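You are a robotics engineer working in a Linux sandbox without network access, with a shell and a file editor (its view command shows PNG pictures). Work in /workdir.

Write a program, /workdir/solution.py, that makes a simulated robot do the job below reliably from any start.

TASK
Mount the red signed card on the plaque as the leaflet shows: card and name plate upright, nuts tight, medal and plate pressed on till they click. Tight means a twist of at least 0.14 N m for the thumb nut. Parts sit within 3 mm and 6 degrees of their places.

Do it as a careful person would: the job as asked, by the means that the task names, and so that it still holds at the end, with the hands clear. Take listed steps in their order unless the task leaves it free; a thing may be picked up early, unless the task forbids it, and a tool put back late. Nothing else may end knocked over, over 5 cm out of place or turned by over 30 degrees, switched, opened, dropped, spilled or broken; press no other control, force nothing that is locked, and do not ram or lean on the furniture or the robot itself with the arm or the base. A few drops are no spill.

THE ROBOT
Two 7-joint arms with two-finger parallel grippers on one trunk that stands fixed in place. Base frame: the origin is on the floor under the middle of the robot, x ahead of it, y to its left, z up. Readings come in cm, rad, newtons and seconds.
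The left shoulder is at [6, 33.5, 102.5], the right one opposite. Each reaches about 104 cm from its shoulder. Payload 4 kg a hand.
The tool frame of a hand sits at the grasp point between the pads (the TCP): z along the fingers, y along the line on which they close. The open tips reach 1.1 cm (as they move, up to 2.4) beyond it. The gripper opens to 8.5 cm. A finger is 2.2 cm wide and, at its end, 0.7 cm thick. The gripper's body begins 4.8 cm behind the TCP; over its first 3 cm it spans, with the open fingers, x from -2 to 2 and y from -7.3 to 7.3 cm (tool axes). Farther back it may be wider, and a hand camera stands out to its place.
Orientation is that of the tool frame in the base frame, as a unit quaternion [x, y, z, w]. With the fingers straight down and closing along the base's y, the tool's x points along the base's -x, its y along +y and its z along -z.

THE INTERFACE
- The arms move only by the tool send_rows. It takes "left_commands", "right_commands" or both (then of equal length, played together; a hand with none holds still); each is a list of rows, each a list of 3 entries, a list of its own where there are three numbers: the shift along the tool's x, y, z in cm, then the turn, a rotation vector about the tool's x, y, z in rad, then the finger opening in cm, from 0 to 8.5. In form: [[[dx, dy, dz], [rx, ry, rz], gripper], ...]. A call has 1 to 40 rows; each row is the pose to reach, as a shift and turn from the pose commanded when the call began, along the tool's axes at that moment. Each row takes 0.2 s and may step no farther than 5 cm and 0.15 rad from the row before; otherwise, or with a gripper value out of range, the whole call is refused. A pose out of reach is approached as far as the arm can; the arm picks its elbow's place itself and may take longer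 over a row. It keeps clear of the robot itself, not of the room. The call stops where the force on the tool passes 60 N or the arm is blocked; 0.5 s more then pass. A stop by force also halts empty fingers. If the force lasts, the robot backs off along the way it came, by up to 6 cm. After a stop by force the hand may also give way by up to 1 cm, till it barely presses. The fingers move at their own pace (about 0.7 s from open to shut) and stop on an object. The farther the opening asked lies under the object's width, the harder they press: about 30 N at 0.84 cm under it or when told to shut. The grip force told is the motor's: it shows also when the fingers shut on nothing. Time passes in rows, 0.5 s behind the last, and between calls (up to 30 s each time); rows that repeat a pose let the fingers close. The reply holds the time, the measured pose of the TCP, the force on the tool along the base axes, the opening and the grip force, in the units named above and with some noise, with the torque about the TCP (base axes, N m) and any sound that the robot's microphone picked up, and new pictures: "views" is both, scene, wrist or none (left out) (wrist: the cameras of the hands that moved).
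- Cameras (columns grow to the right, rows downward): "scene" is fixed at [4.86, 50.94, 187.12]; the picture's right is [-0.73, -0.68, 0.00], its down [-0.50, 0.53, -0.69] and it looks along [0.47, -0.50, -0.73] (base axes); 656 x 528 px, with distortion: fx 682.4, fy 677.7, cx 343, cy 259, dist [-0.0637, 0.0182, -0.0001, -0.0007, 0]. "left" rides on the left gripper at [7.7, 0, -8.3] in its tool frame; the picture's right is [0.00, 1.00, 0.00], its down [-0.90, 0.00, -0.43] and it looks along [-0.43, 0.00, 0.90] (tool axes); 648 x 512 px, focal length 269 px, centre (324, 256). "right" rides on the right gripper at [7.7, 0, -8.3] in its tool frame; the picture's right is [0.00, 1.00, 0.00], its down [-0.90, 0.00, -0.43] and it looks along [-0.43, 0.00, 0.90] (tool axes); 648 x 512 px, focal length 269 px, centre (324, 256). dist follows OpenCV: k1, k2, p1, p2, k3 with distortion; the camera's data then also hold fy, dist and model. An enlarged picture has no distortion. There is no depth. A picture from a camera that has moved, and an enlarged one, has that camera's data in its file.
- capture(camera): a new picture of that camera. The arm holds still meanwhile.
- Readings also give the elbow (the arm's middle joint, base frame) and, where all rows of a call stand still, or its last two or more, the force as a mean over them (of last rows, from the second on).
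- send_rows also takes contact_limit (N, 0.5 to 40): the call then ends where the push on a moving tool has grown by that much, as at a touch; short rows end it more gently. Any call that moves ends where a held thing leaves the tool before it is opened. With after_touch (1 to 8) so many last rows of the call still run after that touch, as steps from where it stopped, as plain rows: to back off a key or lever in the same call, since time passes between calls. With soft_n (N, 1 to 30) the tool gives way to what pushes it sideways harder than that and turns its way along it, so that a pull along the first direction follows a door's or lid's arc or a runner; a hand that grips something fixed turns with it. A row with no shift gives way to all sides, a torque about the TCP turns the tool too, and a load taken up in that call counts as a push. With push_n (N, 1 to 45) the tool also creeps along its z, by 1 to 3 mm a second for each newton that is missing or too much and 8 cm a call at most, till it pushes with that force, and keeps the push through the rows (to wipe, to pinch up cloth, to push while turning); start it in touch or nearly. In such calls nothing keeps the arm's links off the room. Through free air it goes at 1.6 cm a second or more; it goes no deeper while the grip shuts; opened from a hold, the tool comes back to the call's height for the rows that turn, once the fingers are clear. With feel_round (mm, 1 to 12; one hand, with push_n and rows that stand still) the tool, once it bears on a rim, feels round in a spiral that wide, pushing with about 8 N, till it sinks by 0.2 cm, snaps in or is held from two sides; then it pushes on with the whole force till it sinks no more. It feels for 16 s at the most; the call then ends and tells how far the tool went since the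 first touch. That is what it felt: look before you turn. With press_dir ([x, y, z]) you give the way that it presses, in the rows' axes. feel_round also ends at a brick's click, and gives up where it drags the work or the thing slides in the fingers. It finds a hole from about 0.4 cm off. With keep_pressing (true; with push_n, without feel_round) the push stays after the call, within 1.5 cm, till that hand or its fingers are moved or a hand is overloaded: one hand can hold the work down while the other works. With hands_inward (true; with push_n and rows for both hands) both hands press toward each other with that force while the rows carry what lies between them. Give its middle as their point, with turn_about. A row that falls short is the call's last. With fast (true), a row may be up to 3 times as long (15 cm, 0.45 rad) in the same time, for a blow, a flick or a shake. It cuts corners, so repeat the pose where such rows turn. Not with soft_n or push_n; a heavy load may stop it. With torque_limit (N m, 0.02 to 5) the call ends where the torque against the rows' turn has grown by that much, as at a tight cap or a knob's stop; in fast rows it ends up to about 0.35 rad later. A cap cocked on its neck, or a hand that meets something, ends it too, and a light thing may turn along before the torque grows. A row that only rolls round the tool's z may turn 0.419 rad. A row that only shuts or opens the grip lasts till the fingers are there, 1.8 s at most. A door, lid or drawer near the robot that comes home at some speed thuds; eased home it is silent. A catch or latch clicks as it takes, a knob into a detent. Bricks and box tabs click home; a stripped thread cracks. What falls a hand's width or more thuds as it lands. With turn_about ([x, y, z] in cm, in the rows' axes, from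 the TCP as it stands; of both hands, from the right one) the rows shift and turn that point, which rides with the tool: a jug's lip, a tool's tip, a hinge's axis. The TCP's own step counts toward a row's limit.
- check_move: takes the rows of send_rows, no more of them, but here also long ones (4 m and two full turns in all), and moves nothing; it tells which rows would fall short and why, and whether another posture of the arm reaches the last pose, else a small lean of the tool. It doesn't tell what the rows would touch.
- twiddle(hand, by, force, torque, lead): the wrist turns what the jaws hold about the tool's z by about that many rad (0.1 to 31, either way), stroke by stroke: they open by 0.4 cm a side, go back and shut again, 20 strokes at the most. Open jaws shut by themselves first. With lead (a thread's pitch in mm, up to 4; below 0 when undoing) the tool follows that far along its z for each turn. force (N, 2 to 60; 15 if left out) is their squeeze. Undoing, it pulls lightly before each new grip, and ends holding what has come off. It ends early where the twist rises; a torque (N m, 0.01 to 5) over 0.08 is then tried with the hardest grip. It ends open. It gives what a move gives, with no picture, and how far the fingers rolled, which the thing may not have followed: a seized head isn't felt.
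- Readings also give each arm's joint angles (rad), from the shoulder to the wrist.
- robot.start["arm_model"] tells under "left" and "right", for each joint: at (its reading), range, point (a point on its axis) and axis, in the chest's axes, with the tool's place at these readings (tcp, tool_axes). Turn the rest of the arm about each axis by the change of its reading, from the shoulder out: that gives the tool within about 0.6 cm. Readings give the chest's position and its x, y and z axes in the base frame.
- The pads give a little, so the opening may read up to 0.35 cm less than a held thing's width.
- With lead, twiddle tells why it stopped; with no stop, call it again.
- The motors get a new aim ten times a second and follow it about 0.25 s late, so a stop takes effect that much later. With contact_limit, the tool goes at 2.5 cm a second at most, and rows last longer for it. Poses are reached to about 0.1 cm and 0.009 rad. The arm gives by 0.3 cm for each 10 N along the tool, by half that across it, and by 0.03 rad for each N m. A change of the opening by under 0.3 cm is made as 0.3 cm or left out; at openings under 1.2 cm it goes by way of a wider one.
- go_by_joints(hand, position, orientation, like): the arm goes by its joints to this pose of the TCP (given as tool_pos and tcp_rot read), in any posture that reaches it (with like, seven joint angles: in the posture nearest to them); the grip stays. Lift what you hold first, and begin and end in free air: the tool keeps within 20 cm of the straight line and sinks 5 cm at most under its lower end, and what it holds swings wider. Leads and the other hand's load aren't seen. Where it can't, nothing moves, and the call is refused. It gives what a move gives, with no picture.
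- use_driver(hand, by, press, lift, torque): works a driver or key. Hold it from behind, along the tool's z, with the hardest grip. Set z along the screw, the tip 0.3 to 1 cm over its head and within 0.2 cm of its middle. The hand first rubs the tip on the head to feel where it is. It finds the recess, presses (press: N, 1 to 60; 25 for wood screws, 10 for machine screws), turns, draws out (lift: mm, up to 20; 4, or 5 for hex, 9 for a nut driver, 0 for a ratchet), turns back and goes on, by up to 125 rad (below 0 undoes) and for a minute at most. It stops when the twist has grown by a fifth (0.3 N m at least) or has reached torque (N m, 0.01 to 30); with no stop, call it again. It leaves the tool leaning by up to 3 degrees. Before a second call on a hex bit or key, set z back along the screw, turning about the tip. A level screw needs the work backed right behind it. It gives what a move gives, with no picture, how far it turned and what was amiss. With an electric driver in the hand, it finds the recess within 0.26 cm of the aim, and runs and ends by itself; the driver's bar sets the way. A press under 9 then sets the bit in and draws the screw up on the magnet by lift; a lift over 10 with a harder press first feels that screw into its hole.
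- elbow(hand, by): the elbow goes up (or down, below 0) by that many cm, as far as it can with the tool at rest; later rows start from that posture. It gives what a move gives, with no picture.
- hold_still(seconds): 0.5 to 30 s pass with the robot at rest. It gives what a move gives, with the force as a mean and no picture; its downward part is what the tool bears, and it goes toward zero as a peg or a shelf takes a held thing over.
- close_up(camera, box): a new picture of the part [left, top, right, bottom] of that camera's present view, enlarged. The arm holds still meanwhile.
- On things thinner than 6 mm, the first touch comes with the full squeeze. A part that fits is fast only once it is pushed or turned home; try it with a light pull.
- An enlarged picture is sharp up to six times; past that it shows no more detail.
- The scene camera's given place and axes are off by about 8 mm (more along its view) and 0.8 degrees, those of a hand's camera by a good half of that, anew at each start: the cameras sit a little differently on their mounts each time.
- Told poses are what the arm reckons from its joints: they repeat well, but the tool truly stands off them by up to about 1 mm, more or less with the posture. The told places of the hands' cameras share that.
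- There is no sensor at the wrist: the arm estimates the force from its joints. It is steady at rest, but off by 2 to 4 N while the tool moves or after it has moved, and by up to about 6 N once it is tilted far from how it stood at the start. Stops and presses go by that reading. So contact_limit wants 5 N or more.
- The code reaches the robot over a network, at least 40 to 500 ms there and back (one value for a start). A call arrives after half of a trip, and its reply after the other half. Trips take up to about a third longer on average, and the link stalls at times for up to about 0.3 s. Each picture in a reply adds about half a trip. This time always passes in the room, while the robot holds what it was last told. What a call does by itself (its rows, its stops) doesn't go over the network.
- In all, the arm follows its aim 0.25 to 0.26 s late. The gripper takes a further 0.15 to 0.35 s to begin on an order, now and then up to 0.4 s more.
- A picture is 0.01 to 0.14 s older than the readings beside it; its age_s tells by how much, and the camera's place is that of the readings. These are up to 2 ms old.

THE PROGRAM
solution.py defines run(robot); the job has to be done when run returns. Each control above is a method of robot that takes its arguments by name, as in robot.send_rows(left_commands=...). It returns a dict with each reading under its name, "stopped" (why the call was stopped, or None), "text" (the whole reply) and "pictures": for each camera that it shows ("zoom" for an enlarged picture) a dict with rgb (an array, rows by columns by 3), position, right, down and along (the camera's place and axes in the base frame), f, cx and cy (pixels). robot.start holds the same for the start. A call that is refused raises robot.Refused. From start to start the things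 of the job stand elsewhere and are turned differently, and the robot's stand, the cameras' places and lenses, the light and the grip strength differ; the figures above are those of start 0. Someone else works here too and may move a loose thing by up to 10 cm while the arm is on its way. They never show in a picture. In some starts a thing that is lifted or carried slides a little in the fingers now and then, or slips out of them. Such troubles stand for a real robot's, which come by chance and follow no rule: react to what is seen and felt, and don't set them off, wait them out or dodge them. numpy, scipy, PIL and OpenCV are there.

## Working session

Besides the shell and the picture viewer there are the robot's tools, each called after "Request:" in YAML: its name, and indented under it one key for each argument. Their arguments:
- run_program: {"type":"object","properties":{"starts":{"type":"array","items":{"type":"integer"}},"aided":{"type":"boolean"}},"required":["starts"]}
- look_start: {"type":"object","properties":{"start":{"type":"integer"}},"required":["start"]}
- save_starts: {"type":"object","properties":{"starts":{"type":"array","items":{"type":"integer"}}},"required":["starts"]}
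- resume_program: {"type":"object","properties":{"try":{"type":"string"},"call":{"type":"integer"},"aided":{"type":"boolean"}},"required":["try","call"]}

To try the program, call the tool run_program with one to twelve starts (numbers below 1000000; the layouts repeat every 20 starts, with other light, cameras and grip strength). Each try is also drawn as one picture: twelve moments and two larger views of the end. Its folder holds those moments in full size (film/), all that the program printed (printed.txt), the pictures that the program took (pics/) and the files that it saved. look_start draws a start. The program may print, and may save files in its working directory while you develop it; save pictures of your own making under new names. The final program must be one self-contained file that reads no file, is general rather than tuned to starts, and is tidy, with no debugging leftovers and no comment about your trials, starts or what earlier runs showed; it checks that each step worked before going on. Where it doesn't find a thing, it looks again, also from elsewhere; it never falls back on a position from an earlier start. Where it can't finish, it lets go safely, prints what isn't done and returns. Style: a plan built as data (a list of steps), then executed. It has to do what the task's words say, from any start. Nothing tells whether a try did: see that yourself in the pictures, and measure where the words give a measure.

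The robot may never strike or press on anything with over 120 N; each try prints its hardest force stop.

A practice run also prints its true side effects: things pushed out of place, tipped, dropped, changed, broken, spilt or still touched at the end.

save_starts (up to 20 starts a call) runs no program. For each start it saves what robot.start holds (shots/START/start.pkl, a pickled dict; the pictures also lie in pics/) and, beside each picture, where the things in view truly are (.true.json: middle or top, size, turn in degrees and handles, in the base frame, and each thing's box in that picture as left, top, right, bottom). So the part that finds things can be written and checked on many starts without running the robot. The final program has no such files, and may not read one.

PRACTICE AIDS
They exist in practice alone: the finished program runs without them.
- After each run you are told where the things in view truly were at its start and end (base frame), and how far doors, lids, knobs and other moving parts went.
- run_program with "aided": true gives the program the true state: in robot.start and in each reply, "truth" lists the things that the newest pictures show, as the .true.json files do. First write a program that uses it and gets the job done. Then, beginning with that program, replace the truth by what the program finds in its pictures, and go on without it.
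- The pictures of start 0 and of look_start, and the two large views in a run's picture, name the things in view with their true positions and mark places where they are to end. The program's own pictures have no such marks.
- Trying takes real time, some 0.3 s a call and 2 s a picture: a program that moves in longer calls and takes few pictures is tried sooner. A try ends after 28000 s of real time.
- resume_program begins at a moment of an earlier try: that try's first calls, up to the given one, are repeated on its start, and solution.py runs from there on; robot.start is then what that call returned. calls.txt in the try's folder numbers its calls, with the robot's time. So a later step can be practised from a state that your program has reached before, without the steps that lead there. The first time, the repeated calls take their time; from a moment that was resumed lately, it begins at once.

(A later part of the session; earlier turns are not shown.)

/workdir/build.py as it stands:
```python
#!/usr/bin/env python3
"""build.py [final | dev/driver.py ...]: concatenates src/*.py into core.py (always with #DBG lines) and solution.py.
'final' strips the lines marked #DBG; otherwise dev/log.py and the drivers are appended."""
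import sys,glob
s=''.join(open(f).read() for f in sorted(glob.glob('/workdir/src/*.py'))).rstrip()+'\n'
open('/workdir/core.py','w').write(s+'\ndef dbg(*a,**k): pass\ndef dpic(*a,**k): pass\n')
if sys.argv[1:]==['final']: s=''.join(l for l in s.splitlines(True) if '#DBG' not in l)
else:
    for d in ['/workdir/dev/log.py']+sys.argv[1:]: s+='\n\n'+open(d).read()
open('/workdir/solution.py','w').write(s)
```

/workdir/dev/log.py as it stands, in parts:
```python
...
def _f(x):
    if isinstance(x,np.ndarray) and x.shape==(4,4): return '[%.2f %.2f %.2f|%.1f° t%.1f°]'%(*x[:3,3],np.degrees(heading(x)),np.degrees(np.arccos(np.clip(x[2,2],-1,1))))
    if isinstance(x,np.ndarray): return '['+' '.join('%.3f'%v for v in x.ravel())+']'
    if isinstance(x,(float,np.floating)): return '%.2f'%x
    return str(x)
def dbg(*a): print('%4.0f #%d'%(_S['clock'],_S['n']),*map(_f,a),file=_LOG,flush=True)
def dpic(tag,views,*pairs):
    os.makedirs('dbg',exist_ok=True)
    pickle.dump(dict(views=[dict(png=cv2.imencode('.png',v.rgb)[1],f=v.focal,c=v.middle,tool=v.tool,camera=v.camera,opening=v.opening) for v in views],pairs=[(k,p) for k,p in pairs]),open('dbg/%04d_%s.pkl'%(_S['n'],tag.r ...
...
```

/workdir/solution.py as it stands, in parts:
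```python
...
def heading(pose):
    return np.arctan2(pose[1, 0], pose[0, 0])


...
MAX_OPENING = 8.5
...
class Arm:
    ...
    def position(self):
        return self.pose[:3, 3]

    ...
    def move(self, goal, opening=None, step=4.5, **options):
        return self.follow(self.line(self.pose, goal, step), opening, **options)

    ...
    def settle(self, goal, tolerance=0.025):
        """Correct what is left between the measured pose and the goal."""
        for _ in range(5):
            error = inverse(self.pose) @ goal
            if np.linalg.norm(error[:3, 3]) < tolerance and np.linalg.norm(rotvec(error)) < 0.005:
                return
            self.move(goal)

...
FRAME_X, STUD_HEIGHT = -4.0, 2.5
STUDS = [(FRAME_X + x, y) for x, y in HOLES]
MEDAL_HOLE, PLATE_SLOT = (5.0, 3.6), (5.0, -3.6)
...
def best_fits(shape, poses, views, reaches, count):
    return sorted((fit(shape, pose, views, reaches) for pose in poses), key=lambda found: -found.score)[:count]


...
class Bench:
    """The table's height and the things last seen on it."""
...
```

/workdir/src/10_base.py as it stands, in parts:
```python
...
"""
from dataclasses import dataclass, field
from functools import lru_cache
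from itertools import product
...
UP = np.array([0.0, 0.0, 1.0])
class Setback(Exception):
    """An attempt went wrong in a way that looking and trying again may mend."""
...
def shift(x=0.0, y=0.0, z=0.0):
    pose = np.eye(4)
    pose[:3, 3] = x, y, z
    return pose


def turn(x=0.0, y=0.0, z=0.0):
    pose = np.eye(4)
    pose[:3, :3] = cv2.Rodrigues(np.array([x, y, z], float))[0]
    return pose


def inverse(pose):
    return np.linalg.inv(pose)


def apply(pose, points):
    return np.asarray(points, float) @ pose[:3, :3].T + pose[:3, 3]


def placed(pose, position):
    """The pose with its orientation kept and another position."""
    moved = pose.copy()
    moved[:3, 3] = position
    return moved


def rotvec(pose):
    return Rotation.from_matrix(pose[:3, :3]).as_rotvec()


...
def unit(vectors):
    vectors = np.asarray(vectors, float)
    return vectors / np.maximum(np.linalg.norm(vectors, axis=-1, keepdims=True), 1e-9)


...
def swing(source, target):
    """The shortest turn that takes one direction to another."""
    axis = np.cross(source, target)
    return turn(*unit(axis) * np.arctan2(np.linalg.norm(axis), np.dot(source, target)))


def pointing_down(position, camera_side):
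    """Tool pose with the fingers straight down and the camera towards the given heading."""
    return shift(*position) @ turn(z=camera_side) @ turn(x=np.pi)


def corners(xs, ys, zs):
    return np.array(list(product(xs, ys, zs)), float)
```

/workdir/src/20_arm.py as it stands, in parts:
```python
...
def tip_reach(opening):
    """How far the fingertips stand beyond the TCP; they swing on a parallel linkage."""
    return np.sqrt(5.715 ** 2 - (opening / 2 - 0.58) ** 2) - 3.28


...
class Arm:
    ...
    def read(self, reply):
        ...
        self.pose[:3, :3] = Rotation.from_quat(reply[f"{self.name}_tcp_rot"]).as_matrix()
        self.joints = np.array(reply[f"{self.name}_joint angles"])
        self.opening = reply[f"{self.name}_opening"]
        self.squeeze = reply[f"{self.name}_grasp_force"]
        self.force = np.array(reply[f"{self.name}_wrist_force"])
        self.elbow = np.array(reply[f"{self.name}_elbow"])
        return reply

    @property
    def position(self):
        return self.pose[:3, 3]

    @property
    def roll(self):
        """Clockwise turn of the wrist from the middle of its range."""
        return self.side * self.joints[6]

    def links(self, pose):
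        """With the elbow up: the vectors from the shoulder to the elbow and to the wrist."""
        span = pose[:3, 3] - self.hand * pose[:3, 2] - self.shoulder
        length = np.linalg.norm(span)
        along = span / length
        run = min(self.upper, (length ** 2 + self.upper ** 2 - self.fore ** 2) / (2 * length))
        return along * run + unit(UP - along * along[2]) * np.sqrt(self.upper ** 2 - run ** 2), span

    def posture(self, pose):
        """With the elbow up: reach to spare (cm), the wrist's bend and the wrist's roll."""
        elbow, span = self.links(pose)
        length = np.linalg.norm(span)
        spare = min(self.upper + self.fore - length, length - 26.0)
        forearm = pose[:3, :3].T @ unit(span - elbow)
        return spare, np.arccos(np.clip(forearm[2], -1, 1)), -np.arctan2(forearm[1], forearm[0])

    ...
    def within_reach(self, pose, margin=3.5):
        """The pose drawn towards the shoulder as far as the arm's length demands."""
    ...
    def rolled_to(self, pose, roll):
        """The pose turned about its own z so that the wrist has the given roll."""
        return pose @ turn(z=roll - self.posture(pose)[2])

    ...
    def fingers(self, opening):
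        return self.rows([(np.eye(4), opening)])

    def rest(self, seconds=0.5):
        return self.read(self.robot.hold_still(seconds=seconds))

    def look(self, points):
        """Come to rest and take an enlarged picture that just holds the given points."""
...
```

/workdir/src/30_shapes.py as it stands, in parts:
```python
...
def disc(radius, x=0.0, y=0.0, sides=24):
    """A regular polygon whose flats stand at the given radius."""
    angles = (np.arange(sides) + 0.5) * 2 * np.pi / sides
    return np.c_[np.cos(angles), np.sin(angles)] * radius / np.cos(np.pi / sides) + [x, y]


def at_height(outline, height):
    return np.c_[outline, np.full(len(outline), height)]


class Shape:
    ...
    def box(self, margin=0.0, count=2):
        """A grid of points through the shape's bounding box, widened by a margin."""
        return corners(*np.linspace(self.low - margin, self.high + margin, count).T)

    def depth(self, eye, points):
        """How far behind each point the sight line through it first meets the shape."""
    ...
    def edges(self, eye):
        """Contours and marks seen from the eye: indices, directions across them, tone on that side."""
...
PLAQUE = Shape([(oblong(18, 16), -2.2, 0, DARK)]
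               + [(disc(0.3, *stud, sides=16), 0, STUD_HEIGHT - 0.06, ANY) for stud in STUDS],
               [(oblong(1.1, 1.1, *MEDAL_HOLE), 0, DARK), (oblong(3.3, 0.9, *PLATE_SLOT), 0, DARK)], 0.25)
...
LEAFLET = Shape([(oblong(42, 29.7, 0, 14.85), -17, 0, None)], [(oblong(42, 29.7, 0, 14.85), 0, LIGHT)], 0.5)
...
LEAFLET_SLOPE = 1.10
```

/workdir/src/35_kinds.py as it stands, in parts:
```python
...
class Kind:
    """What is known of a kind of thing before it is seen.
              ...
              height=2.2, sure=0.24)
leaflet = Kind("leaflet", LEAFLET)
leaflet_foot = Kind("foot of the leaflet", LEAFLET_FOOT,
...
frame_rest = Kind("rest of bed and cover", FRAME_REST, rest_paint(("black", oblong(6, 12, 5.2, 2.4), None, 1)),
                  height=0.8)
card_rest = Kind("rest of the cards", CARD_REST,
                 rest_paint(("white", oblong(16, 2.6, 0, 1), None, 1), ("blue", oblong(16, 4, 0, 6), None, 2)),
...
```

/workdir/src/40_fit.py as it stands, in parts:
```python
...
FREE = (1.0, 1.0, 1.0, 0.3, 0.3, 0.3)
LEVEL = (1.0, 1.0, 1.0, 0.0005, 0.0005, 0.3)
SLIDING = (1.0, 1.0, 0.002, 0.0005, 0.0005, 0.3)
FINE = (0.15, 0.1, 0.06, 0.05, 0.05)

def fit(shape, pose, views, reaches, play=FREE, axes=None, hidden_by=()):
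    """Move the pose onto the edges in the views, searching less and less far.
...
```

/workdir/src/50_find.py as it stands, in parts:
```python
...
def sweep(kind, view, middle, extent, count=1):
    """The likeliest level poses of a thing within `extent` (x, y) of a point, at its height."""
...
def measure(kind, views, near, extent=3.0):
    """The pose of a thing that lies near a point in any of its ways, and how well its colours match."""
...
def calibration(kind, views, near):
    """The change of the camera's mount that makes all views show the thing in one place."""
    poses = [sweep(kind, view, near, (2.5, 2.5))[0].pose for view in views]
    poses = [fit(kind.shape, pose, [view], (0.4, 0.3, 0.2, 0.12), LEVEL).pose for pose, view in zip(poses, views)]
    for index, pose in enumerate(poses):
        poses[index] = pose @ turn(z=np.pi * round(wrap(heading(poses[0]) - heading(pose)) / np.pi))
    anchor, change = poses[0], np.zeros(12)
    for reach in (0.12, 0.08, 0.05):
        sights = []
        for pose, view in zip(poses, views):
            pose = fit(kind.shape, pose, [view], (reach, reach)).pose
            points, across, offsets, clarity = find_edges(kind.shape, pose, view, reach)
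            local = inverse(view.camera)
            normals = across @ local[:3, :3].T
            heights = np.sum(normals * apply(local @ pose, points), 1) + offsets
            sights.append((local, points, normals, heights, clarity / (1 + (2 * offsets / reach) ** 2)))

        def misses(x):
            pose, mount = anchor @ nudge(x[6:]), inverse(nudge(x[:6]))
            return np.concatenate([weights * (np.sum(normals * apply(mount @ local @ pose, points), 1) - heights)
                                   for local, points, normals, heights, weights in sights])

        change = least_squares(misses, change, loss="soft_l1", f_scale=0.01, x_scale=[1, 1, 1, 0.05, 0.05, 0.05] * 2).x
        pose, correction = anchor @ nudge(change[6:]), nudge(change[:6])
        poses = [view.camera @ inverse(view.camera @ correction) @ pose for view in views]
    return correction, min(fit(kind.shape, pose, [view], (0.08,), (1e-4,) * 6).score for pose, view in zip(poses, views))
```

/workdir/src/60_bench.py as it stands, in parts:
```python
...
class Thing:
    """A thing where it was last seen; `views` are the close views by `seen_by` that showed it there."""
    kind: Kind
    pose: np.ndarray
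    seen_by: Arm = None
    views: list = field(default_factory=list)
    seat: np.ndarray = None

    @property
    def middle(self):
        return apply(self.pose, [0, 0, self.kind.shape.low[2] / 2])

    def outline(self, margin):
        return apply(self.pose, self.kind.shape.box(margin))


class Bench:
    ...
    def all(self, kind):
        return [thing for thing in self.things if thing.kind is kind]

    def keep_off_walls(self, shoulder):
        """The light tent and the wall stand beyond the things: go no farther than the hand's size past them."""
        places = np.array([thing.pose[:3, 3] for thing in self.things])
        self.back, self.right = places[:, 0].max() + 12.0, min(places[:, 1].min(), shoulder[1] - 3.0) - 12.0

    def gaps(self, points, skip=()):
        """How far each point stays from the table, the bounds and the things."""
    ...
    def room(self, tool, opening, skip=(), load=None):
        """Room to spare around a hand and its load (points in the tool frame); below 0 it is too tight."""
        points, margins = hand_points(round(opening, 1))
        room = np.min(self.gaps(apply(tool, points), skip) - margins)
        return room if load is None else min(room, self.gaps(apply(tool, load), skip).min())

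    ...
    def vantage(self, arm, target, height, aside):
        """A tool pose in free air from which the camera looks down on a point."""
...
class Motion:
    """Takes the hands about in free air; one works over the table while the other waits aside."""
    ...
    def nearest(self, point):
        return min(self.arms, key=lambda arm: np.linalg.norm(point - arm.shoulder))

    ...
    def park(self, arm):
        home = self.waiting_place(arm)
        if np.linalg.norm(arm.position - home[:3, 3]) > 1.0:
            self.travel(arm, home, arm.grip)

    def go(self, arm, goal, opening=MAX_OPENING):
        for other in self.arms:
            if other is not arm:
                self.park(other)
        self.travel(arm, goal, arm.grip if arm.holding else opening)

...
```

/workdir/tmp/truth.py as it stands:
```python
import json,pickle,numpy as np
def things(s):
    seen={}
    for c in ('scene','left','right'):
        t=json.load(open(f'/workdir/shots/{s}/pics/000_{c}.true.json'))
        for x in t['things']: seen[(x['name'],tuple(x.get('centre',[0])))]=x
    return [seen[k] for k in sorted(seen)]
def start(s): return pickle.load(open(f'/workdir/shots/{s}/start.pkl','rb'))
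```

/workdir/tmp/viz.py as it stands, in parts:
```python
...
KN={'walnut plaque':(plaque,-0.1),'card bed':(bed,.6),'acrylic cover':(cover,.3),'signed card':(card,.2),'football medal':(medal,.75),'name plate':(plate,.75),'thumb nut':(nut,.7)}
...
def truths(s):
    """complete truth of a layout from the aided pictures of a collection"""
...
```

```bash
cd /workdir && grep -i twiddle runs/007_start0/calls.txt | cut -c1-220; ls runs/007_start0; cat > src/70_eyes.py <<'E'
# ---------------------------------------------------------------------------------------------
# Looking
# ---------------------------------------------------------------------------------------------

# Places of a hand's camera for looking over the table, from its shoulder: ahead, inward, up.
STATIONS = (((32, 0, 38), (32, 22, 38)), ((40, -2, 36), (40, 15, 36), (25, 12, 36)))
# Poses for calibrating a camera: the wrist's roll, then the tool's shift (x, y) and turn (x, y).
CALIBRATION_POSES = ((-2.1, 0, 0, 0, 0), (0, 0, 0, 0, 0), (0, -3, 0, 0, 0.4),
                     (0, -3, -5, 0.3, 0.15), (0, -3, 5, -0.3, 0.15), (2.1, 0, 0, 0, 0))
LEAST_COLOUR = 0.24


class Eyes:
    """Finds things with the hands' cameras and keeps the bench's record of them true."""

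    def __init__(self, bench, motion):
        self.bench, self.motion = bench, motion
        self.overview = []

    def look_over(self, stations):
        self.overview = []
        for arm in self.motion.arms:
            for ahead, inward, up in stations:
                eye = arm.shoulder + [ahead, -arm.side * inward, up]
                tool = pointing_down(eye, 0.0) @ turn(y=0.44)
                self.motion.go(arm, placed(tool, eye - tool[:3, :3] @ arm.mount[:3, 3]))
                self.overview.append(arm.look(eye + corners((-15, 34), (-26, 26), (-46,))))
        dpic('overview', self.overview)  #DBG

    def overviews(self):
        """The overview at hand, if any, and then new ones from other places."""
        new = STATIONS[::-1] if self.overview else STATIONS
        if self.overview:
            yield self.overview
        for stations in new:
            self.look_over(stations)
            yield self.overview

    def is_free(self, point, view, sought):
        """Whether what shows at a point is neither a drawing on the leaflet nor another known thing."""
        for thing in self.bench.things:
            if thing.kind is leaflet:
                local = apply(inverse(thing.pose), [view.eye, point])
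                if LEAFLET.depth(local[0], local[1:])[0] < 0:
                    return False
            elif thing is not sought and (thing.kind is sought.kind or thing.kind.shape.radius < 4):
                if np.linalg.norm((thing.middle - point)[:2]) < thing.kind.shape.radius + 0.4:
                    return False
        return True

    def sightings(self, sought, count):
        """Where the overview shows something like the thing sought, the likeliest place first."""
        kind, found, distinct = sought.kind, [], []
        for view in self.overview:
            middle = [view.eye[0] + 10, view.eye[1], self.bench.table + kind.height]
            found += [sighting for sighting in sweep(kind, view, middle, (26, 28), 3 * count)
                      if self.is_free(sighting.pose[:3, 3], view, sought)]
        for sighting in sorted(found, key=lambda sighting: -sighting.score):
            if sighting.score > 0.15 and all(np.linalg.norm((sighting.pose - other.pose)[:3, 3]) > 2.0
                                             for other in distinct):
                distinct.append(sighting)
        return distinct[:count]

    def find_table(self):
        """The plaque's rough pose, which gives the table's height."""
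        for views in self.overviews():
            inner = sorted(views, key=lambda view: abs(view.eye[1]))[:2]
            guess = max((sweep(plaque, view, view.eye + [10, 0, -drop], (26, 28))[0]
                         for view in inner for drop in range(32, 62, 4)), key=lambda sighting: sighting.score)
            found = fit(PLAQUE, guess.pose, views, (2.0, 1.5, 1.0, 0.8, 0.8), LEVEL)
            dbg('table', guess.score, guess.pose, found.score, found.pose)  #DBG
            if guess.score > 0.35 and found.score > plaque.sure:
                self.bench.table = found.pose[2, 3] - plaque.height
                self.bench.things = [Thing(plaque, found.pose)]
                return
        raise Setback("the plaque is not to be seen")

    def find_fixture(self, kind):
        """The leaflet or a rest: these are only to be kept clear of, so the overview will do."""
        self.bench.things = [thing for thing in self.bench.things if thing.kind is not kind]
        probe, lean = (leaflet_foot, turn(x=LEAFLET_SLOPE)) if kind is leaflet else (kind, np.eye(4))
        for views in self.overviews():
            fits = [(sighting.score, fit(kind.shape, sighting.pose @ lean, views, (1.2, 0.9, 0.6, 0.6), SLIDING))
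                    for sighting in self.sightings(Thing(probe, np.eye(4)), 4)]
            dbg('fixture', kind.name, *[_f(c) + '/' + _f(f.score) + _f(f.pose) for c, f in fits[:3]])  #DBG
            fits = [(colour * found.score, found.pose) for colour, found in fits if found.score > kind.sure]
            if fits:
                self.bench.things.append(Thing(kind, max(fits, key=lambda pair: pair[0])[1]))
                return
        raise Setback(f"the {kind.name} is not to be seen")

    def calibrate(self, arm):
        """Find how the camera truly sits on the hand, from views all round a flat thing with sharp edges."""
        for _ in self.overviews():
            targets = [(rank, np.linalg.norm(sighting.pose[:3, 3] - arm.shoulder), kind, sighting.pose[:3, 3])
                       for kind in (cover, card)
                       for rank, sighting in enumerate(self.sightings(Thing(kind, np.eye(4)), 2))]
            for _, distance, kind, point in sorted(targets, key=lambda target: target[:2]):
                if distance > 75:
                    continue
                above, views = arm.within_reach(pointing_down(point + 12 * UP, 0.0), 5.0), []
                for roll, x, y, about_x, about_y in CALIBRATION_POSES:
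                    tool = arm.rolled_to(above, roll) @ shift(x, y) @ turn(about_x, about_y)
                    self.motion.go(arm, arm.within_reach(tool))
                    views.append(arm.look(point + at_height(disc(kind.shape.radius + 2.5), 0)))
                correction, score = calibration(kind, views, point)
                dbg('calibrate', arm.name, kind.name, point, score, correction[:3, 3], np.degrees(rotvec(correction)))  #DBG
                if score > kind.sure and np.linalg.norm(correction[:3, 3]) < 2.5:
                    arm.mount = arm.mount @ correction
                    return
                dpic('calfail', views)  #DBG
        raise Setback(f"the {arm.name} camera could not be calibrated")

    def close_views(self, arm, kind, point):
        """Two enlarged views down on a point, one from either side."""
        radius, views = kind.shape.radius, []
        height = 16.0 + 0.65 * radius
        tools = [self.bench.vantage(arm, point, height, side * 0.28 * height) for side in (-1, 1)]
        for tool in sorted(tools, key=lambda tool: np.linalg.norm(tool[:3, 3] - arm.position)):
            self.motion.go(arm, tool)
            views.append(arm.look(point + at_height(disc(radius + 2.0), 0)))
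        return views

    def inspect(self, thing, point, arm=None):
        """Look closely at a place; if the thing lies there, take down its pose."""
        kind, arm = thing.kind, arm or self.motion.nearest(point)
        views = self.close_views(arm, kind, point)
        found, colour = measure(kind, views, point)
        seen = Thing(kind, found.pose)
        above = apply(found.pose, kind.shape.hull)[:, 2].min() - self.bench.table
        dbg('inspect', arm.name, kind.name, point, '->', found.pose, 'fit', found.score, 'colour', colour, 'above', above)  #DBG
        dpic('inspect ' + kind.name, views, (kind.name, found.pose))  #DBG
        if (found.score < kind.sure or colour < LEAST_COLOUR or not -1.5 < above < 5.5
                or any(other is not thing and np.linalg.norm(other.middle - seen.middle) < 1.2
                       for other in self.bench.all(kind))):
            return False
        thing.pose, thing.seen_by, thing.views = found.pose, arm, views
        return True

    def search(self, thing):
        """Look all over the table for a thing, and then closely at each place that may be it."""
        for _ in self.overviews():
            for sighting in self.sightings(thing, 4):
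                dbg('sighting', thing.kind.name, sighting.score, sighting.pose)  #DBG
                if self.inspect(thing, sighting.pose[:3, 3]):
                    return thing
        raise Setback(f"the {thing.kind.name} is not to be seen")

    def locate(self, thing, arm=None):
        """Measure a thing afresh; search for it if it is no longer where it was."""
        if not self.inspect(thing, thing.middle + 0.4 * UP, arm):
            self.overview = []
            self.search(thing)

    def locate_plaque(self, arm):
        """Measure the plaque with this arm's camera; what is mounted on it goes along."""
        board = self.bench.plaque
        for _ in range(3):
            views = self.close_views(arm, plaque, board.pose[:3, 3])
            found = fit(PLAQUE, board.pose, views, (0.3, 0.2, *FINE), LEVEL, hidden_by=self.bench.on_plaque())
            dbg('plaque', arm.name, found.pose, found.score)  #DBG
            if board.views and found.score > plaque.sure:
                self.bench.move_plaque(found.pose)
                board.seen_by, board.views = arm, views
                return
            self.locate(board, arm)
            self.bench.move_plaque(board.pose)
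        raise Setback("the plaque could not be measured")

    def confirm(self, arm, thing, play=FREE, hidden_by=()):
        """One more look at a thing, from where the hand is: refine its pose, or tell that it has moved."""
        shape, view = thing.kind.shape, arm.look(thing.outline(0.6))
        found = fit(shape, thing.pose, thing.views + [view], FINE, play, hidden_by=hidden_by)
        score = fit(shape, found.pose, [view], (0.1, 0.08), FIXED, hidden_by=hidden_by).score
        dbg('confirm', thing.kind.name, (found.pose - thing.pose)[:3, 3], np.degrees(rotvec(inverse(thing.pose) @ found.pose)), 'joint', found.score, 'own', score)  #DBG
        dpic('confirm ' + thing.kind.name, thing.views + [view], (thing.kind.name, found.pose))  #DBG
        if score < 0.7 * thing.kind.sure:
            thing.seen_by = None
            raise Setback(f"the {thing.kind.name} is not where it was")
        return found.pose

    def check_hold(self, arm):
        """Measure how the thing sits between the fingers."""
        kind = arm.holding.kind
        view = arm.look(apply(arm.pose @ arm.held, kind.shape.box(0.7)))
        if not arm.grips():
            raise Setback(f"the {kind.name} has slipped out of the fingers")
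        expected, pad = arm.pose @ arm.held, shift(z=tip_reach(arm.opening) - 0.3)
        firm = fit(kind.shape, expected, [view], FINE, HELD_FIRMLY, arm.pose)
        slides = [arm.pose @ pad @ shift(x, 0, z) @ turn(y=angle) @ inverse(pad) @ arm.held
                  for x, z, angle in product((-0.5, 0, 0.5), (0, 0.4), (-0.2, 0, 0.2))]
        loose = max((fit(kind.shape, pose, [view], (0.35, 0.25, *FINE), HELD_LOOSELY, arm.pose) for pose in slides),
                    key=lambda found: found.score)
        found = firm if firm.score > 0.88 * loose.score else loose
        dbg('hold', kind.name, *[_f(f.score) + _f((inverse(arm.pose) @ f.pose - arm.held)[:3, 3]) + _f(np.degrees(rotvec(inverse(arm.pose) @ f.pose @ inverse(arm.held)))) for f in (firm, loose)])  #DBG
        dpic('hold ' + kind.name, [view], (kind.name, found.pose))  #DBG
        if found.score < 0.7 * kind.sure:
            raise Setback(f"the {kind.name} cannot be made out in the fingers")
        arm.held = inverse(arm.pose) @ found.pose


E
cat > src/80_grasps.py <<'E'
# ---------------------------------------------------------------------------------------------
# Choosing how to take a thing, and where to lay it down if it cannot go on at once
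# ---------------------------------------------------------------------------------------------

SLACK = 0.9          # how much wider than a thing the fingers come and go
APPROACH = 3.5       # the last stretch to a thing, along the fingers
HOVER = 4.2          # height over its seat at which a part clears all that is on the plaque
STEEPEST = 1.2       # how far the hand may lean


@dataclass
class Transfer:
    """One way to take a thing (`held` is its pose in the tool frame) and the pose to bring it to."""
    arm: Arm
    held: np.ndarray
    width: float
    goal: np.ndarray = None
    final: bool = False


@lru_cache(maxsize=None)
def holds(kind):
    """Every way the pads can hold a thing: (how poor it is, the thing's pose in the tool frame, width)."""
    pitches = np.arange(-24, 24) if kind is nut else np.arange(-5, 6)
    result = []
    for (angle, width), end, pitch in product(kind.grips, (-np.pi / 2, np.pi / 2), pitches * np.pi / 24):
        for along, less in product((0.0, -0.6, 0.6) if pitch else (0.0,), (0.0, 0.1, 0.2, 0.4)):
            if kind.waist + kind.bite - less > 0.12:
                tool = (shift(z=-kind.waist) @ turn(z=angle + end) @ turn(x=np.pi) @ turn(y=pitch)
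                        @ shift(along, 0, kind.bite - less - tip_reach(width)))
                result.append((0.3 * abs(along) + less / (kind.waist + kind.bite), inverse(tool), width))
    return result


def cheapest_first(options, surcharge):
    """Yield (cost, item) in the order of the cost plus the item's surcharge, worked out only as needed."""
    heap = [(cost, index, False, item) for index, (cost, item) in enumerate(options)]
    heapq.heapify(heap)
    while heap:
        cost, index, complete, item = heapq.heappop(heap)
        if complete:
            yield cost, item
        elif (extra := surcharge(item)) < np.inf:
            heapq.heappush(heap, (cost + extra, index, True, item))


def lean(tool):
    """Angle between the fingers and straight down."""
    return np.arccos(np.clip(-tool[2, 2], -1, 1))


class Planner:
    """Weighs the ways of taking a thing by the arms' reach and the room around the hand."""

    def __init__(self, bench, arms):
        self.bench, self.arms = bench, arms

    def strain(self, thing, way, pose):
        """How awkward it is to hold the thing in this way at this pose; infinite if it cannot be done."""
        tool = pose @ inverse(way.held)
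        if not all(map(way.arm.reaches, (tool, tool @ shift(z=-APPROACH), shift(z=HOVER) @ tool))):
            return np.inf
        rooms = []
        for back, slack in ((0, 0), (0, SLACK), (0.3, SLACK), (1.6, SLACK), (APPROACH, SLACK)):
            rooms.append(self.bench.room(tool @ shift(z=-back), way.width + slack, (thing,)))
            if rooms[-1] < -0.02:
                return np.inf
        spare, _, roll = way.arm.posture(shift(z=HOVER) @ tool)
        return (3.0 * max(0.0, 0.3 - min(rooms[2:])) + 0.1 * max(0.0, 5.0 - spare)
                + 0.4 * max(0.0, abs(roll) - 2.0) + 0.003 * np.linalg.norm(tool[:3, 3] - way.arm.shoulder))

    def ways(self, thing, pose):
        """(cost, Transfer) for each hold that does not lean the hand too far with the thing at this pose."""
        for cost, held, width in holds(thing.kind):
            tool = pose[:3, :3] @ held[:3, :3].T
            if lean(tool) < STEEPEST and abs(tool[2, 1]) < 0.62:
                yield from ((cost + 0.7 * lean(tool), Transfer(arm, held, width)) for arm in self.arms)

    def onto_seat(self, thing, pose, seat):
        """The best way to take a thing from a pose straight to its seat, as (cost, Transfer), or None."""
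        kind = thing.kind
        goals = [seat @ turn(z=index * 2 * np.pi / kind.alike) for index in range(kind.alike)]
        options = [(cost + 1.5 * lean(way.held), replace(way, goal=goal, final=True))
                   for cost, way in self.ways(thing, pose) for goal in goals
                   if kind is not nut or (lean(way.held) < 0.01 and abs(way.held[0, 3]) < 0.01)]

        def surcharge(way):
            strain = self.strain(thing, way, way.goal)
            return strain + self.strain(thing, way, pose) if strain < np.inf else strain

        return next(cheapest_first(options, surcharge), None)

    def lay_downs(self, thing, ways, sideways=False):
        """(Transfer, the pose in which the thing comes to rest) for laying it on a free part of a rest."""
        shape = thing.kind.shape
        spots = [apply(rest.pose, [x, y, 0]) for rest in self.bench.all(frame_rest) + self.bench.all(card_rest)
                 for x, y in product((-6.5, -3, 0, 3, 6.5), (-6, -3.2))]
        tips = (np.pi / 2, -np.pi / 2) if sideways else (0.0, 0.25, -0.25) if thing.kind is nut else (0.0,)
        options = []
        for (cost, way), tip in product(ways, tips):
            lying = turn(*unit(way.held[1, :3] * [1, 1, 0]) * tip)
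            slant = lean(lying[:3, :3] @ way.held[:3, :3].T)
            if slant < STEEPEST:
                lying = shift(z=-apply(lying, shape.hull)[:, 2].min()) @ lying
                for spot, angle in product(spots, np.arange(12) * np.pi / 6):
                    goal = shift(*spot) @ turn(z=angle) @ lying
                    far = 0.01 * np.linalg.norm(spot - thing.middle)
                    options.append((cost + slant + far + (0 if sideways else abs(tip)), replace(way, goal=goal)))

        def surcharge(way):
            free = self.bench.gaps(apply(shift(z=0.6) @ way.goal, shape.box(0.0, 5)), (thing,)).min()
            return self.strain(thing, way, way.goal) if free > 0.3 else np.inf

        for _, way in cheapest_first(options, surcharge):
            flat = swing(way.goal[:3, 2], UP) @ way.goal
            yield way, way.goal if sideways else placed(flat, [*way.goal[:2, 3], spots[0][2] - shape.low[2]])

    def by_way_of_a_rest(self, thing, pose, seat, sideways):
        """A first move that lays the thing where it can be taken better: face up, or a nut on its side."""
        picks, tried = {}, []
        for cost, way in cheapest_first(self.ways(thing, pose), lambda way: self.strain(thing, way, pose)):
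            picks.setdefault((way.arm, *np.round(way.held[:3, 2], 2), *np.round(way.held[[0, 2], 3], 0)), (cost, way))
        for way, resting in self.lay_downs(thing, picks.values(), sideways):
            if any(np.allclose(resting, other, atol=0.3) for other in tried):
                continue
            if self.by_way_of_a_rest(thing, resting, seat, False) if sideways else self.onto_seat(thing, resting, seat):
                return way
            tried.append(resting)
            if len(tried) > (8 if sideways else 60):
                break
        return None

    def next_transfer(self, thing, seat):
        if direct := self.onto_seat(thing, thing.pose, seat):
            return direct[1]
        for sideways in (False, True) if thing.kind is nut else (False,):
            if way := self.by_way_of_a_rest(thing, thing.pose, seat, sideways):
                return way
        raise Setback(f"there is no way to take the {thing.kind.name} as it lies")


E
python - <<'E'
p='/workdir/src/10_base.py'; s=open(p).read()
s=s.replace("from dataclasses import dataclass, field\n","import heapq\nfrom dataclasses import dataclass, field, replace\n")
open(p,'w').write(s)
p='/workdir/src/40_fit.py'; s=open(p).read()
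s=s.replace("FINE = (","HELD_FIRMLY = (0.05, 0.03, 0.02, 0.01, 0.05, 0.01)\nHELD_LOOSELY = (0.5, 0.03, 0.5, 0.01, 0.3, 0.01)\nFIXED = (1e-4,) * 6\nFINE = (")
open(p,'w').write(s)
p='/workdir/src/50_find.py'; s=open(p).read()
s=s.replace("(0.08,), (1e-4,) * 6)","(0.08,), FIXED)")
open(p,'w').write(s)
p='/workdir/src/20_arm.py'; s=open(p).read()
s=s.replace('''    def rest(self''','''    def grips(self):
        return self.squeeze > 5.0

    def rest(self''')
open(p,'w').write(s)
p='/workdir/src/60_bench.py'; s=open(p).read()
s=s.replace('''    def keep_off_walls''','''    @property
    def plaque(self):
        return self.all(plaque)[0]

    def on_plaque(self):
        """Shape and pose of each mounted part."""
        return [(thing.kind.shape, thing.pose) for thing in self.things if thing.seat is not None]

    def move_plaque(self, pose):
        self.plaque.pose = pose
        for thing in self.things:
            if thing.seat is not None:
                thing.pose = pose @ thing.seat

    def keep_off_walls''')
s=s.replace('''"""A thing where it was last seen; `views` are the close views by `seen_by` that showed it there."""''','''"""A thing where it was last seen.

    seen_by, views: the arm that measured it there, and its pictures
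    seat: once it is mounted, its pose on the plaque
    """''')
open(p,'w').write(s)
p='/workdir/src/35_kinds.py'; s=open(p).read()
s=s.replace('Kind("leaflet", LEAFLET)','Kind("leaflet", LEAFLET, sure=0.3)').replace("                  height=0.8)\ncard_rest","                  height=0.8, sure=0.3)\ncard_rest").replace("                 height=0.8)\nother","                 height=0.8, sure=0.3)\nother")
open(p,'w').write(s)
E
```

```text
61 159.0 s twiddle
63 234.1 s twiddle
65 250.4 s twiddle
67 264.6 s twiddle
bed_done.png
bed_held.png
bed_over.png
calls.txt
card_done.png
card_held.png
card_over.png
cover_done.png
cover_held.png
cover_over.png
film
film.png
nut_held.png
nut_over.png
pics
printed.txt
solution.py
tw0.png
tw1.png
tw2.png
tw3.png
```

```bash
cd /workdir && grep -n twiddle runs/007_start0/solution.py | cut -c1-250; cat > src/90_hands.py <<'E'
# ---------------------------------------------------------------------------------------------
# Handling
# ---------------------------------------------------------------------------------------------

SQUEEZE = 0.42               # how far under a thing's width the fingers are sent
TOUCH = 10.0                 # push at which a lowered thing has landed
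PRESS = 36.0                 # push that sends the medal or the plate home
THREAD_LEAD, TIGHT = 1.0, 0.22   # mm a turn, N m
# Where to aim next, along and across the fingers' faces, if a part lands on a rim.
OTHER_AIMS = ((0, 0), (0.08, 0), (-0.08, 0), (0, 0.07), (0, -0.07), (0.16, 0), (-0.16, 0))


@dataclass
class Seat:
    """Where a part belongs on the plaque, and how far above that it first meets its counterpart."""
    kind: Kind
    pose: np.ndarray
    entry: float


class Hands:
    """Takes things up, lays them down, and fits them."""

    def __init__(self, robot, bench, motion, eyes, planner):
        self.robot, self.bench, self.motion, self.eyes, self.planner = robot, bench, motion, eyes, planner

    def reach_round(self, thing, way):
        """Bring the open fingers to either side of a thing."""
        arm = way.arm
        self.motion.go(arm, thing.pose @ inverse(way.held) @ shift(z=-APPROACH), way.width + SLACK)
        thing.pose = self.eyes.confirm(arm, thing)
        tool = thing.pose @ inverse(way.held)
        arm.move(tool @ shift(z=-1.5))
        arm.settle(tool @ shift(z=-1.5), 0.06)
        if arm.move(tool, step=0.3, contact_limit=TOUCH):
            arm.settle(tool)
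        if np.linalg.norm(arm.position - tool[:3, 3]) > 0.15:
            thing.seen_by = None
            arm.move(tool @ shift(z=-APPROACH))
            raise Setback(f"the fingers did not get round the {thing.kind.name}")

    def pick(self, thing, way):
        arm = way.arm
        self.reach_round(thing, way)
        thing.seen_by, self.eyes.overview = None, []
        arm.fingers(way.width - SQUEEZE)
        arm.holding, arm.held = thing, way.held
        dbg('grip', thing.kind.name, arm.name, arm.pose, 'open', arm.opening, 'N', arm.squeeze, 'err', (inverse(arm.pose) @ thing.pose - way.held)[:3, 3])  #DBG
        if not arm.grips() or abs(arm.opening - way.width) > 0.3:
            self.let_go(arm)
            raise Setback(f"the fingers did not close properly on the {thing.kind.name}")
        arm.move(shift(z=2.5) @ arm.pose, step=0.8)
        self.eyes.check_hold(arm)

    def let_go(self, arm):
        """Open the fingers and draw them back along themselves."""
        arm.holding.pose = arm.pose @ arm.held
        arm.holding = None
        arm.fingers(min(MAX_OPENING, max(arm.opening, arm.grip + SQUEEZE) + SLACK))
        self.draw_back(arm)

    def draw_back(self, arm):
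        arm.move(arm.pose @ shift(z=-APPROACH), step=1.5)

    def lay_down(self, arm, goal):
        self.motion.go(arm, shift(z=1.6) @ goal @ inverse(arm.held))
        self.eyes.check_hold(arm)
        hull = arm.holding.kind.shape.hull
        sink = apply(arm.pose @ arm.held, hull)[:, 2].min() - apply(goal, hull)[:, 2].min()
        arm.move(shift(z=-sink - 0.03) @ arm.pose, step=0.2, contact_limit=TOUCH)
        dbg('laid', arm.pose @ arm.held, 'goal', goal, 'tool', arm.pose)  #DBG
        self.let_go(arm)

    def free_hands(self):
        """After a setback: lay down what is still held, and note where something was lost."""
        for arm in self.motion.arms:
            thing = arm.holding
            if thing and not arm.grips():
                lost = arm.pose @ arm.held
                arm.holding, thing.pose = None, placed(lost, [*lost[:2, 3], self.bench.table + thing.kind.height])
            elif thing:
                arm.move(shift(z=2.0) @ arm.pose, step=1.0)
                way = Transfer(arm, arm.held, arm.grip + SQUEEZE)
                way = next(self.planner.lay_downs(thing, [(0.0, way)]), (replace(way, goal=thing.pose),))[0]
                self.lay_down(arm, way.goal)

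    def insert(self, arm, seat, goal):
        """Lower the held part into its place, which `goal` gives in the plaque's frame."""
        board, kind = self.bench.plaque, seat.kind

        def tool_at(rise):
            return board.pose @ shift(z=rise) @ goal @ inverse(arm.held)

        self.motion.go(arm, tool_at(HOVER))
        for aim in OTHER_AIMS:
            self.eyes.check_hold(arm)
            hidden_by = [*self.bench.on_plaque(), (kind.shape, arm.pose @ arm.held)]
            self.bench.move_plaque(self.eyes.confirm(arm, board, LEVEL, hidden_by))
            if self.planner.strain(arm.holding, Transfer(arm, arm.held, arm.opening), tool_at(0.25) @ arm.held) == np.inf:
                raise Setback(f"the {kind.name} has slid too far in the fingers")
            if kind is nut and (lean(arm.held) > 0.07 or abs(arm.held[0, 3]) > 0.12):
                raise Setback("the thumb nut sits askew in the fingers")
            aside = shift(*(tool_at(0)[:3, :2] @ aim * [1, 1, 0]))
            arm.move(aside @ tool_at(seat.entry + 0.4), step=1.5)
            arm.settle(aside @ tool_at(seat.entry + 0.4), 0.015)
            dbg('above', (arm.pose - aside @ tool_at(seat.entry + 0.4))[:3, 3], 'roll', arm.roll, 'F', arm.force)  #DBG
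            arm.move(aside @ tool_at(-0.12), step=0.12, contact_limit=TOUCH)
            rise = arm.position[2] - tool_at(0)[2, 3]
            dbg('insert', kind.name, aim, 'rise', rise, 'off', (arm.pose - tool_at(rise))[:2, 3], 'F', arm.force, 'N', arm.squeeze)  #DBG
            if not arm.grips():
                raise Setback(f"the {kind.name} has slipped out of the fingers")
            if rise < (seat.entry + 0.15 if kind is nut else seat.entry - 0.2):
                return
            arm.move(tool_at(seat.entry + 1.5), step=1.0)
        raise Setback(f"the {kind.name} does not go into its place")

    def screw_down(self, arm, thing):
        """Turn the nut between the fingers down its stud until it is tight."""
        arm.holding = None
        try:
            for _ in range(5):
                reply = arm.read(self.robot.twiddle(hand=arm.name, by=31.0, lead=THREAD_LEAD, torque=TIGHT))
                thing.pose = arm.pose @ arm.held
                dbg('twiddle', thing.pose, 'roll', arm.roll, 'open', arm.opening, 'F', arm.force, reply.get('fingers rolled'), reply.get('strokes'), reply['stopped'])  #DBG
                if reply["stopped"]:
                    break
        finally:
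            arm.grip = arm.opening
            self.draw_back(arm)
        if "torque asked" not in (reply["stopped"] or ""):
            raise Setback("the thumb nut did not come tight")

    def press_home(self, thing):
        """Push a part down with the shut fingertips; tell whether it clicked."""
        top = shift(z=tip_reach(0.0)) @ thing.pose
        options = [(0.0, Transfer(arm, inverse(pointing_down(top[:3, 3], angle)) @ thing.pose, 0.0))
                   for arm in self.motion.arms for angle in heading(top) + np.arange(4) * np.pi / 2]
        _, way = next(cheapest_first(options, lambda way: self.planner.strain(thing, way, thing.pose)), (0, None))
        if way is None:
            raise Setback(f"no hand can press on the {thing.kind.name}")
        arm, tool = way.arm, thing.pose @ inverse(way.held)
        self.motion.go(arm, tool @ shift(z=-1.0), 0.0)
        arm.settle(tool @ shift(z=-0.4), 0.06)
        arm.move(tool @ shift(z=2.0), step=0.12, contact_limit=PRESS)
        clicked = "click" in arm.reply["text"]
        dbg('press', arm.name, 'sank', tool[2, 3] - arm.position[2], 'F', arm.force, clicked)  #DBG
        self.draw_back(arm)
        return clicked


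E
cat > src/95_job.py <<'E'
# ---------------------------------------------------------------------------------------------
# The job
# ---------------------------------------------------------------------------------------------

class Job:
    """The actions that the steps of the plan are made of."""

    def __init__(self, robot):
        self.bench = Bench()
        self.motion = Motion(robot, self.bench)
        self.eyes = Eyes(self.bench, self.motion)
        self.planner = Planner(self.bench, self.motion.arms)
        self.hands = Hands(robot, self.bench, self.motion, self.eyes, self.planner)

    def get_ready(self):
        self.motion.get_ready()

    def calibrate(self):
        self.eyes.find_table()
        self.eyes.find_fixture(leaflet)
        for arm in self.motion.arms:
            self.eyes.calibrate(arm)

    def survey(self):
        """Find everything on the table."""
        board = self.bench.plaque
        self.bench.things = [board, *self.bench.all(leaflet)]
        self.eyes.locate(board)
        self.bench.table = board.pose[2, 3] - plaque.height
        self.eyes.overview = []
        for kind in (leaflet, frame_rest, card_rest):
            self.eyes.find_fixture(kind)
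        for kind in (card, other_card, medal, plate, cover, bed, nut, nut, nut, nut):
            self.bench.things.append(self.eyes.search(Thing(kind, np.eye(4))))
        self.bench.keep_off_walls(self.motion.arms[1].shoulder)

    def place_of(self, seat):
        """The seat's pose in the base frame; the card's goes by the bed as it truly lies."""
        if seat.kind is card:
            return self.bench.all(bed)[0].pose @ shift(z=-0.1)
        return self.bench.plaque.pose @ seat.pose

    def misfit(self, thing, seat):
        """How far a part is from its seat: sideways, upward, and by its turn."""
        error = inverse(self.place_of(seat)) @ thing.pose
        period = 2 * np.pi / thing.kind.alike
        error = error @ turn(z=-period * round(heading(error) / period))
        angle = np.arccos(np.clip(error[2, 2], -1, 1)) if thing.kind is nut else np.linalg.norm(rotvec(error))
        return np.linalg.norm(error[:2, 3]), error[2, 3], angle

    def is_begun(self, thing, seat):
        """Whether a part already stands in its seat, though perhaps not yet home."""
        aside, rise, angle = self.misfit(thing, seat)
        return aside < 0.25 and angle < 0.1 and rise < (seat.entry + 0.1 if seat.kind in (nut, medal, plate) else 0.2)

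    def part_for(self, seat):
        """The loose part to use for a seat: one that is there already, else the one that lies best."""
        def effort(thing):
            if self.misfit(thing, seat)[0] < 1.0:
                return 0.0
            return (self.planner.onto_seat(thing, thing.pose, self.place_of(seat)) or [99.0])[0]

        loose = [thing for thing in self.bench.all(seat.kind) if thing.seat is None]
        return min(loose, key=effort) if len(loose) > 1 else loose[0]

    def bring(self, seat):
        """Get a part into its seat; gives the part, and the arm if that still holds it."""
        thing, board = self.part_for(seat), self.bench.plaque
        for _ in range(12):
            if board.seen_by is None:
                self.eyes.locate_plaque(self.motion.nearest(board.middle))
            if thing.seen_by is None:
                self.eyes.locate(thing)
            if self.is_begun(thing, seat):
                return thing, None
            way = self.planner.next_transfer(thing, self.place_of(seat))
            dbg('plan', thing.kind.name, way.arm.name, 'final' if way.final else 'relay', 'w', way.width, 'held', way.held, 'pick', thing.pose @ inverse(way.held), 'place', way.goal @ inverse(way.held))  #DBG
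            if way.final and board.seen_by is not way.arm:
                self.eyes.locate_plaque(way.arm)
            elif thing.seen_by is not way.arm:
                self.eyes.locate(thing, way.arm)
            elif way.final:
                self.hands.pick(thing, way)
                self.hands.insert(way.arm, seat, inverse(board.pose) @ way.goal)
                return thing, way.arm
            else:
                self.hands.pick(thing, way)
                self.hands.lay_down(way.arm, way.goal)
        raise Setback(f"the {seat.kind.name} could not be brought to its place")

    def accept(self, thing, seat, arm=None):
        """Look whether a part sits home; from then on it counts as one with the plaque."""
        board, kind = self.bench.plaque, seat.kind
        arm = arm or board.seen_by
        thing.seat, thing.seen_by = seat.pose, None
        try:
            self.bench.move_plaque(board.pose)
            self.eyes.locate_plaque(arm)
        finally:
            thing.seat = None
        twists = np.arange(3) * 0.17 if kind is nut else (0.0,)
        found = best_fits(kind.shape, [shift(z=rise) @ self.place_of(seat) @ turn(z=twist)
                                       for rise in (0.0, 0.4) for twist in twists], board.views, (0.3, 0.2, *FINE), 1)[0]
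        thing.pose = found.pose
        aside, rise, angle = self.misfit(thing, seat)
        dbg('accept', kind.name, 'score', found.score, 'aside', aside, 'rise', rise, 'deg', np.degrees(angle), (inverse(self.place_of(seat)) @ thing.pose)[:3, 3])  #DBG
        dpic('accept ' + kind.name, board.views, (kind.name, found.pose), ('plaque', board.pose))  #DBG
        if found.score < 0.7 * kind.sure or aside > 0.25 or abs(rise) > 0.2 or angle > 0.09:
            raise Setback(f"the {kind.name} does not sit home")
        local = inverse(board.pose) @ found.pose
        thing.seat = shift(*local[:2, 3], seat.pose[2, 3]) @ turn(z=heading(local))
        self.bench.move_plaque(board.pose)

    def lay_on(self, seat):
        thing, arm = self.bring(seat)
        if arm:
            self.hands.let_go(arm)
        self.accept(thing, seat, arm)

    def screw_on(self, seat):
        thing, arm = self.bring(seat)
        if arm is None:
            way = self.planner.next_transfer(thing, self.place_of(seat))
            arm, way.arm.held = way.arm, way.held
            self.hands.reach_round(thing, way)
        thing.seen_by = None
        self.hands.screw_down(arm, thing)
        self.accept(thing, seat, arm)

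    def press_on(self, seat):
        thing, arm = self.bring(seat)
        if arm:
            self.hands.let_go(arm)
        thing.seen_by = None
        self.hands.press_home(thing)
        self.accept(thing, seat, arm)

    def clear_hands(self):
        for arm in self.motion.arms:
            self.motion.park(arm)


@dataclass
class Step:
    title: str
    action: object
    arguments: tuple = ()
    tries: int = 6


PLAN = [
    Step("bring the hands in front", Job.get_ready, tries=2),
    Step("calibrate the hands' cameras", Job.calibrate, tries=2),
    Step("find the parts", Job.survey, tries=2),
    Step("set the card bed on the studs", Job.lay_on, (Seat(bed, shift(FRAME_X, 0, 1.2), 2.5),)),
    Step("lay the red card upright in the bed", Job.lay_on, (Seat(card, shift(FRAME_X, 0, 1.1), 0.4),)),
    Step("set the cover on the studs", Job.lay_on, (Seat(cover, shift(FRAME_X, 0, 1.8), 1.3),)),
    *[Step(f"screw thumb nut {number} down tight", Job.screw_on, (Seat(nut, shift(*STUDS[index], 3.2), 0.7),))
      for number, index in enumerate((0, 3, 1, 2), 1)],
    Step("press the medal on", Job.press_on, (Seat(medal, shift(*MEDAL_HOLE, 0.7), 0.8),)),
    Step("press the name plate on, upright", Job.press_on, (Seat(plate, shift(*PLATE_SLOT, 0.7), 0.8),)),
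    Step("take the hands away", Job.clear_hands, tries=2),
]


def carry_out(job, step):
    """Try a step until it has worked; tell whether it did."""
    for _ in range(step.tries):
        try:
            job.hands.free_hands()
            dbg('STEP', step.title)  #DBG
            step.action(job, *step.arguments)
            return True
        except Setback as setback:
            dbg('SETBACK', setback)  #DBG
            print(f"{step.title}: {setback}")
    return False


def run(robot):
    job = Job(robot)
    for index, step in enumerate(PLAN):
        if not carry_out(job, step):
            print("Not done:", "; ".join(left.title for left in PLAN[index:]))
            return
    print("The card is mounted.")
E
cat > tmp/t_plan.py <<'E'
"""offline: planner on the true layouts"""
from viz import *
from truth import start
from types import SimpleNamespace as NS
for s in [int(a) for a in sys.argv[1:]] or range(20):
    T=truths(40+s); g=lambda n:sorted([t for t in T if t['name']==n],key=lambda t:t['centre'][1])
    st=start(s); job=Job(NS(start=st)); B=job.bench; B.table=93.
    def add(k,t,dz):
        p=shift(*t['centre'])@turn(z=np.radians(t['yaw']))@turn(x=np.radians(t['tilt']))@shift(z=dz); B.things.append(Thing(k,p))
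    add(plaque,g('walnut plaque')[0],-.1)
    lf=g('card plaque leaflet'); c=lf[0]['centre'] if lf else [B.plaque.pose[0,3]+23,5]
    B.things.append(Thing(leaflet,shift(c[0]-9.65,c[1],93)@turn(z=-np.pi/2)@turn(x=1.1)))
    R=g('parts rest')
    if len(R)<2: print(s,'rests',len(R)); R=[dict(centre=[g('signed card')[0]['centre'][0]-4,g('signed card')[0]['centre'][1]+5.2,94],yaw=-90,tilt=0),dict(centre=[g('card bed')[0]['centre'][0]-2.4,g('card bed')[0]['centre'][1]+5.2,94],yaw=-90,tilt=0)]
    add(card_rest,R[0],-.2); add(frame_rest,R[1],-.2)
    add(card,g('signed card')[0],.2); add(other_card,g('signed card')[1],.2)
    for n in('card bed','acrylic cover','thumb nut','football medal','name plate'):
        for t in g(n): add(KN[n][0],t,KN[n][1])
    B.keep_off_walls(job.motion.arms[1].shoulder); out=[]; t0=time.time()
    for step in PLAN[3:-1]:
        seat=step.arguments[0]; th=job.part_for(seat); o=th.kind.name.split()[-1]+':'
        for _ in range(4):
            try: w=job.planner.next_transfer(th,job.place_of(seat))
            except Setback: o+='FAIL'; break
            a,b=(np.degrees(lean(p@inverse(w.held))) for p in(th.pose,w.goal))
            o+=w.arm.name[0].upper()+('(%.0f,%.0f)'%(a,b) if max(a,b)>1 else '')
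            if w.final: break
            th.pose=w.goal if abs(w.goal[2,2])<.3 else placed(swing(w.goal[:3,2],UP)@w.goal,[*w.goal[:2,3],93.8-th.kind.shape.low[2]])
            o+='>'
        th.seat=seat.pose; B.move_plaque(B.plaque.pose); out.append(o)
    print(s,*out,'%.0fs'%(time.time()-t0),flush=True)
E
./build.py && cd tmp && (python t_plan.py 0 1 2 3 4 5 6 7 8 9 > o0.txt 2>&1 & python t_plan.py 10 11 12 13 14 15 16 17 18 19 > o1.txt 2>&1; wait; cat o0.txt o1.txt)
```

```text
37:        r=L.up(robot.twiddle(hand='left',by=20,lead=1.0,torque=0.2)); show('tw',L,r); pic(L,f'tw{i}',S+[0,0,2.5],2)
Still running in the background as job /tmp/bash_jobs.1000/d54c719c5faa (pid 3068).
```

```bash
cd /workdir/tmp; cat o0.txt o1.txt; top -bn1 | head -12
```

```text
0 bed:L card:R cover:L nut:L nut:R nut:R(15,0) nut:L medal:R(9,0) plate:R 93s
1 bed:R card:R cover:L nut:L nut:R nut:R(16,0) nut:L(3,38)>L medal:R plate:R 126s
2 bed:L card:R cover:L nut:L nut:R nut:L(38,38)>R nut:L(38,38)>L medal:R(26,0) plate:R 112s
3 bed:R card:R cover:R(23,23) nut:R nut:FAIL nut:L>R(38,38)>R nut:L>R medal:R plate:R 214s
10 bed:L card:R cover:L nut:L nut:L nut:L nut:R(38,38)>L medal:R plate:R(8,8) 94s
11 bed:L card:R cover:L nut:L nut:L nut:L nut:L medal:R plate:R 112s
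12 bed:L card:R cover:L nut:L nut:L nut:L nut:R(18,0) medal:R plate:R 122s
13 bed:L card:R cover:L nut:L nut:L nut:L(16,0) nut:L medal:R plate:R 115s
14 bed:L card:R cover:L nut:L nut:L nut:L nut:L(8,8)>L medal:R plate:R(27,8) 139s
top - 09:32:50 up  2:47,  0 users,  load average: 2.00, 1.81, 1.39
Tasks: 85 total, 3 running, 82 sleep, 0 d-sleep, 0 stopped, 0 zombie
%Cpu(s):100.0 us,  0.0 sy,  0.0 ni,  0.0 id,  0.0 wa,  0.0 hi,  0.0 si,  0.0 st 
MiB Mem :   3984.7 total,   3341.8 free,    503.7 used,    361.4 buff/cache     
MiB Swap:      0.0 total,      0.0 free,      0.0 used.   3481.0 avail Mem 

  PID USER      PR  NI    VIRT    RES    SHR S  %CPU  %MEM     TIME+ COMMAND
 3077 agent     20   0  526384 127628  52032 R  96.7   3.1   9:38.59 python3.13
 3078 agent     20   0  519740 120756  52040 R  96.7   3.0   9:37.90 python3.13
    1 root      10 -10   65776  13388   9900 S   0.0   0.3   0:38.92 process_a+
    2 root      20   0       0      0      0 S   0.0   0.0   0:00.00 kthreadd
    3 root      20   0       0      0      0 S   0.0   0.0   0:00.00 pool_work+
```

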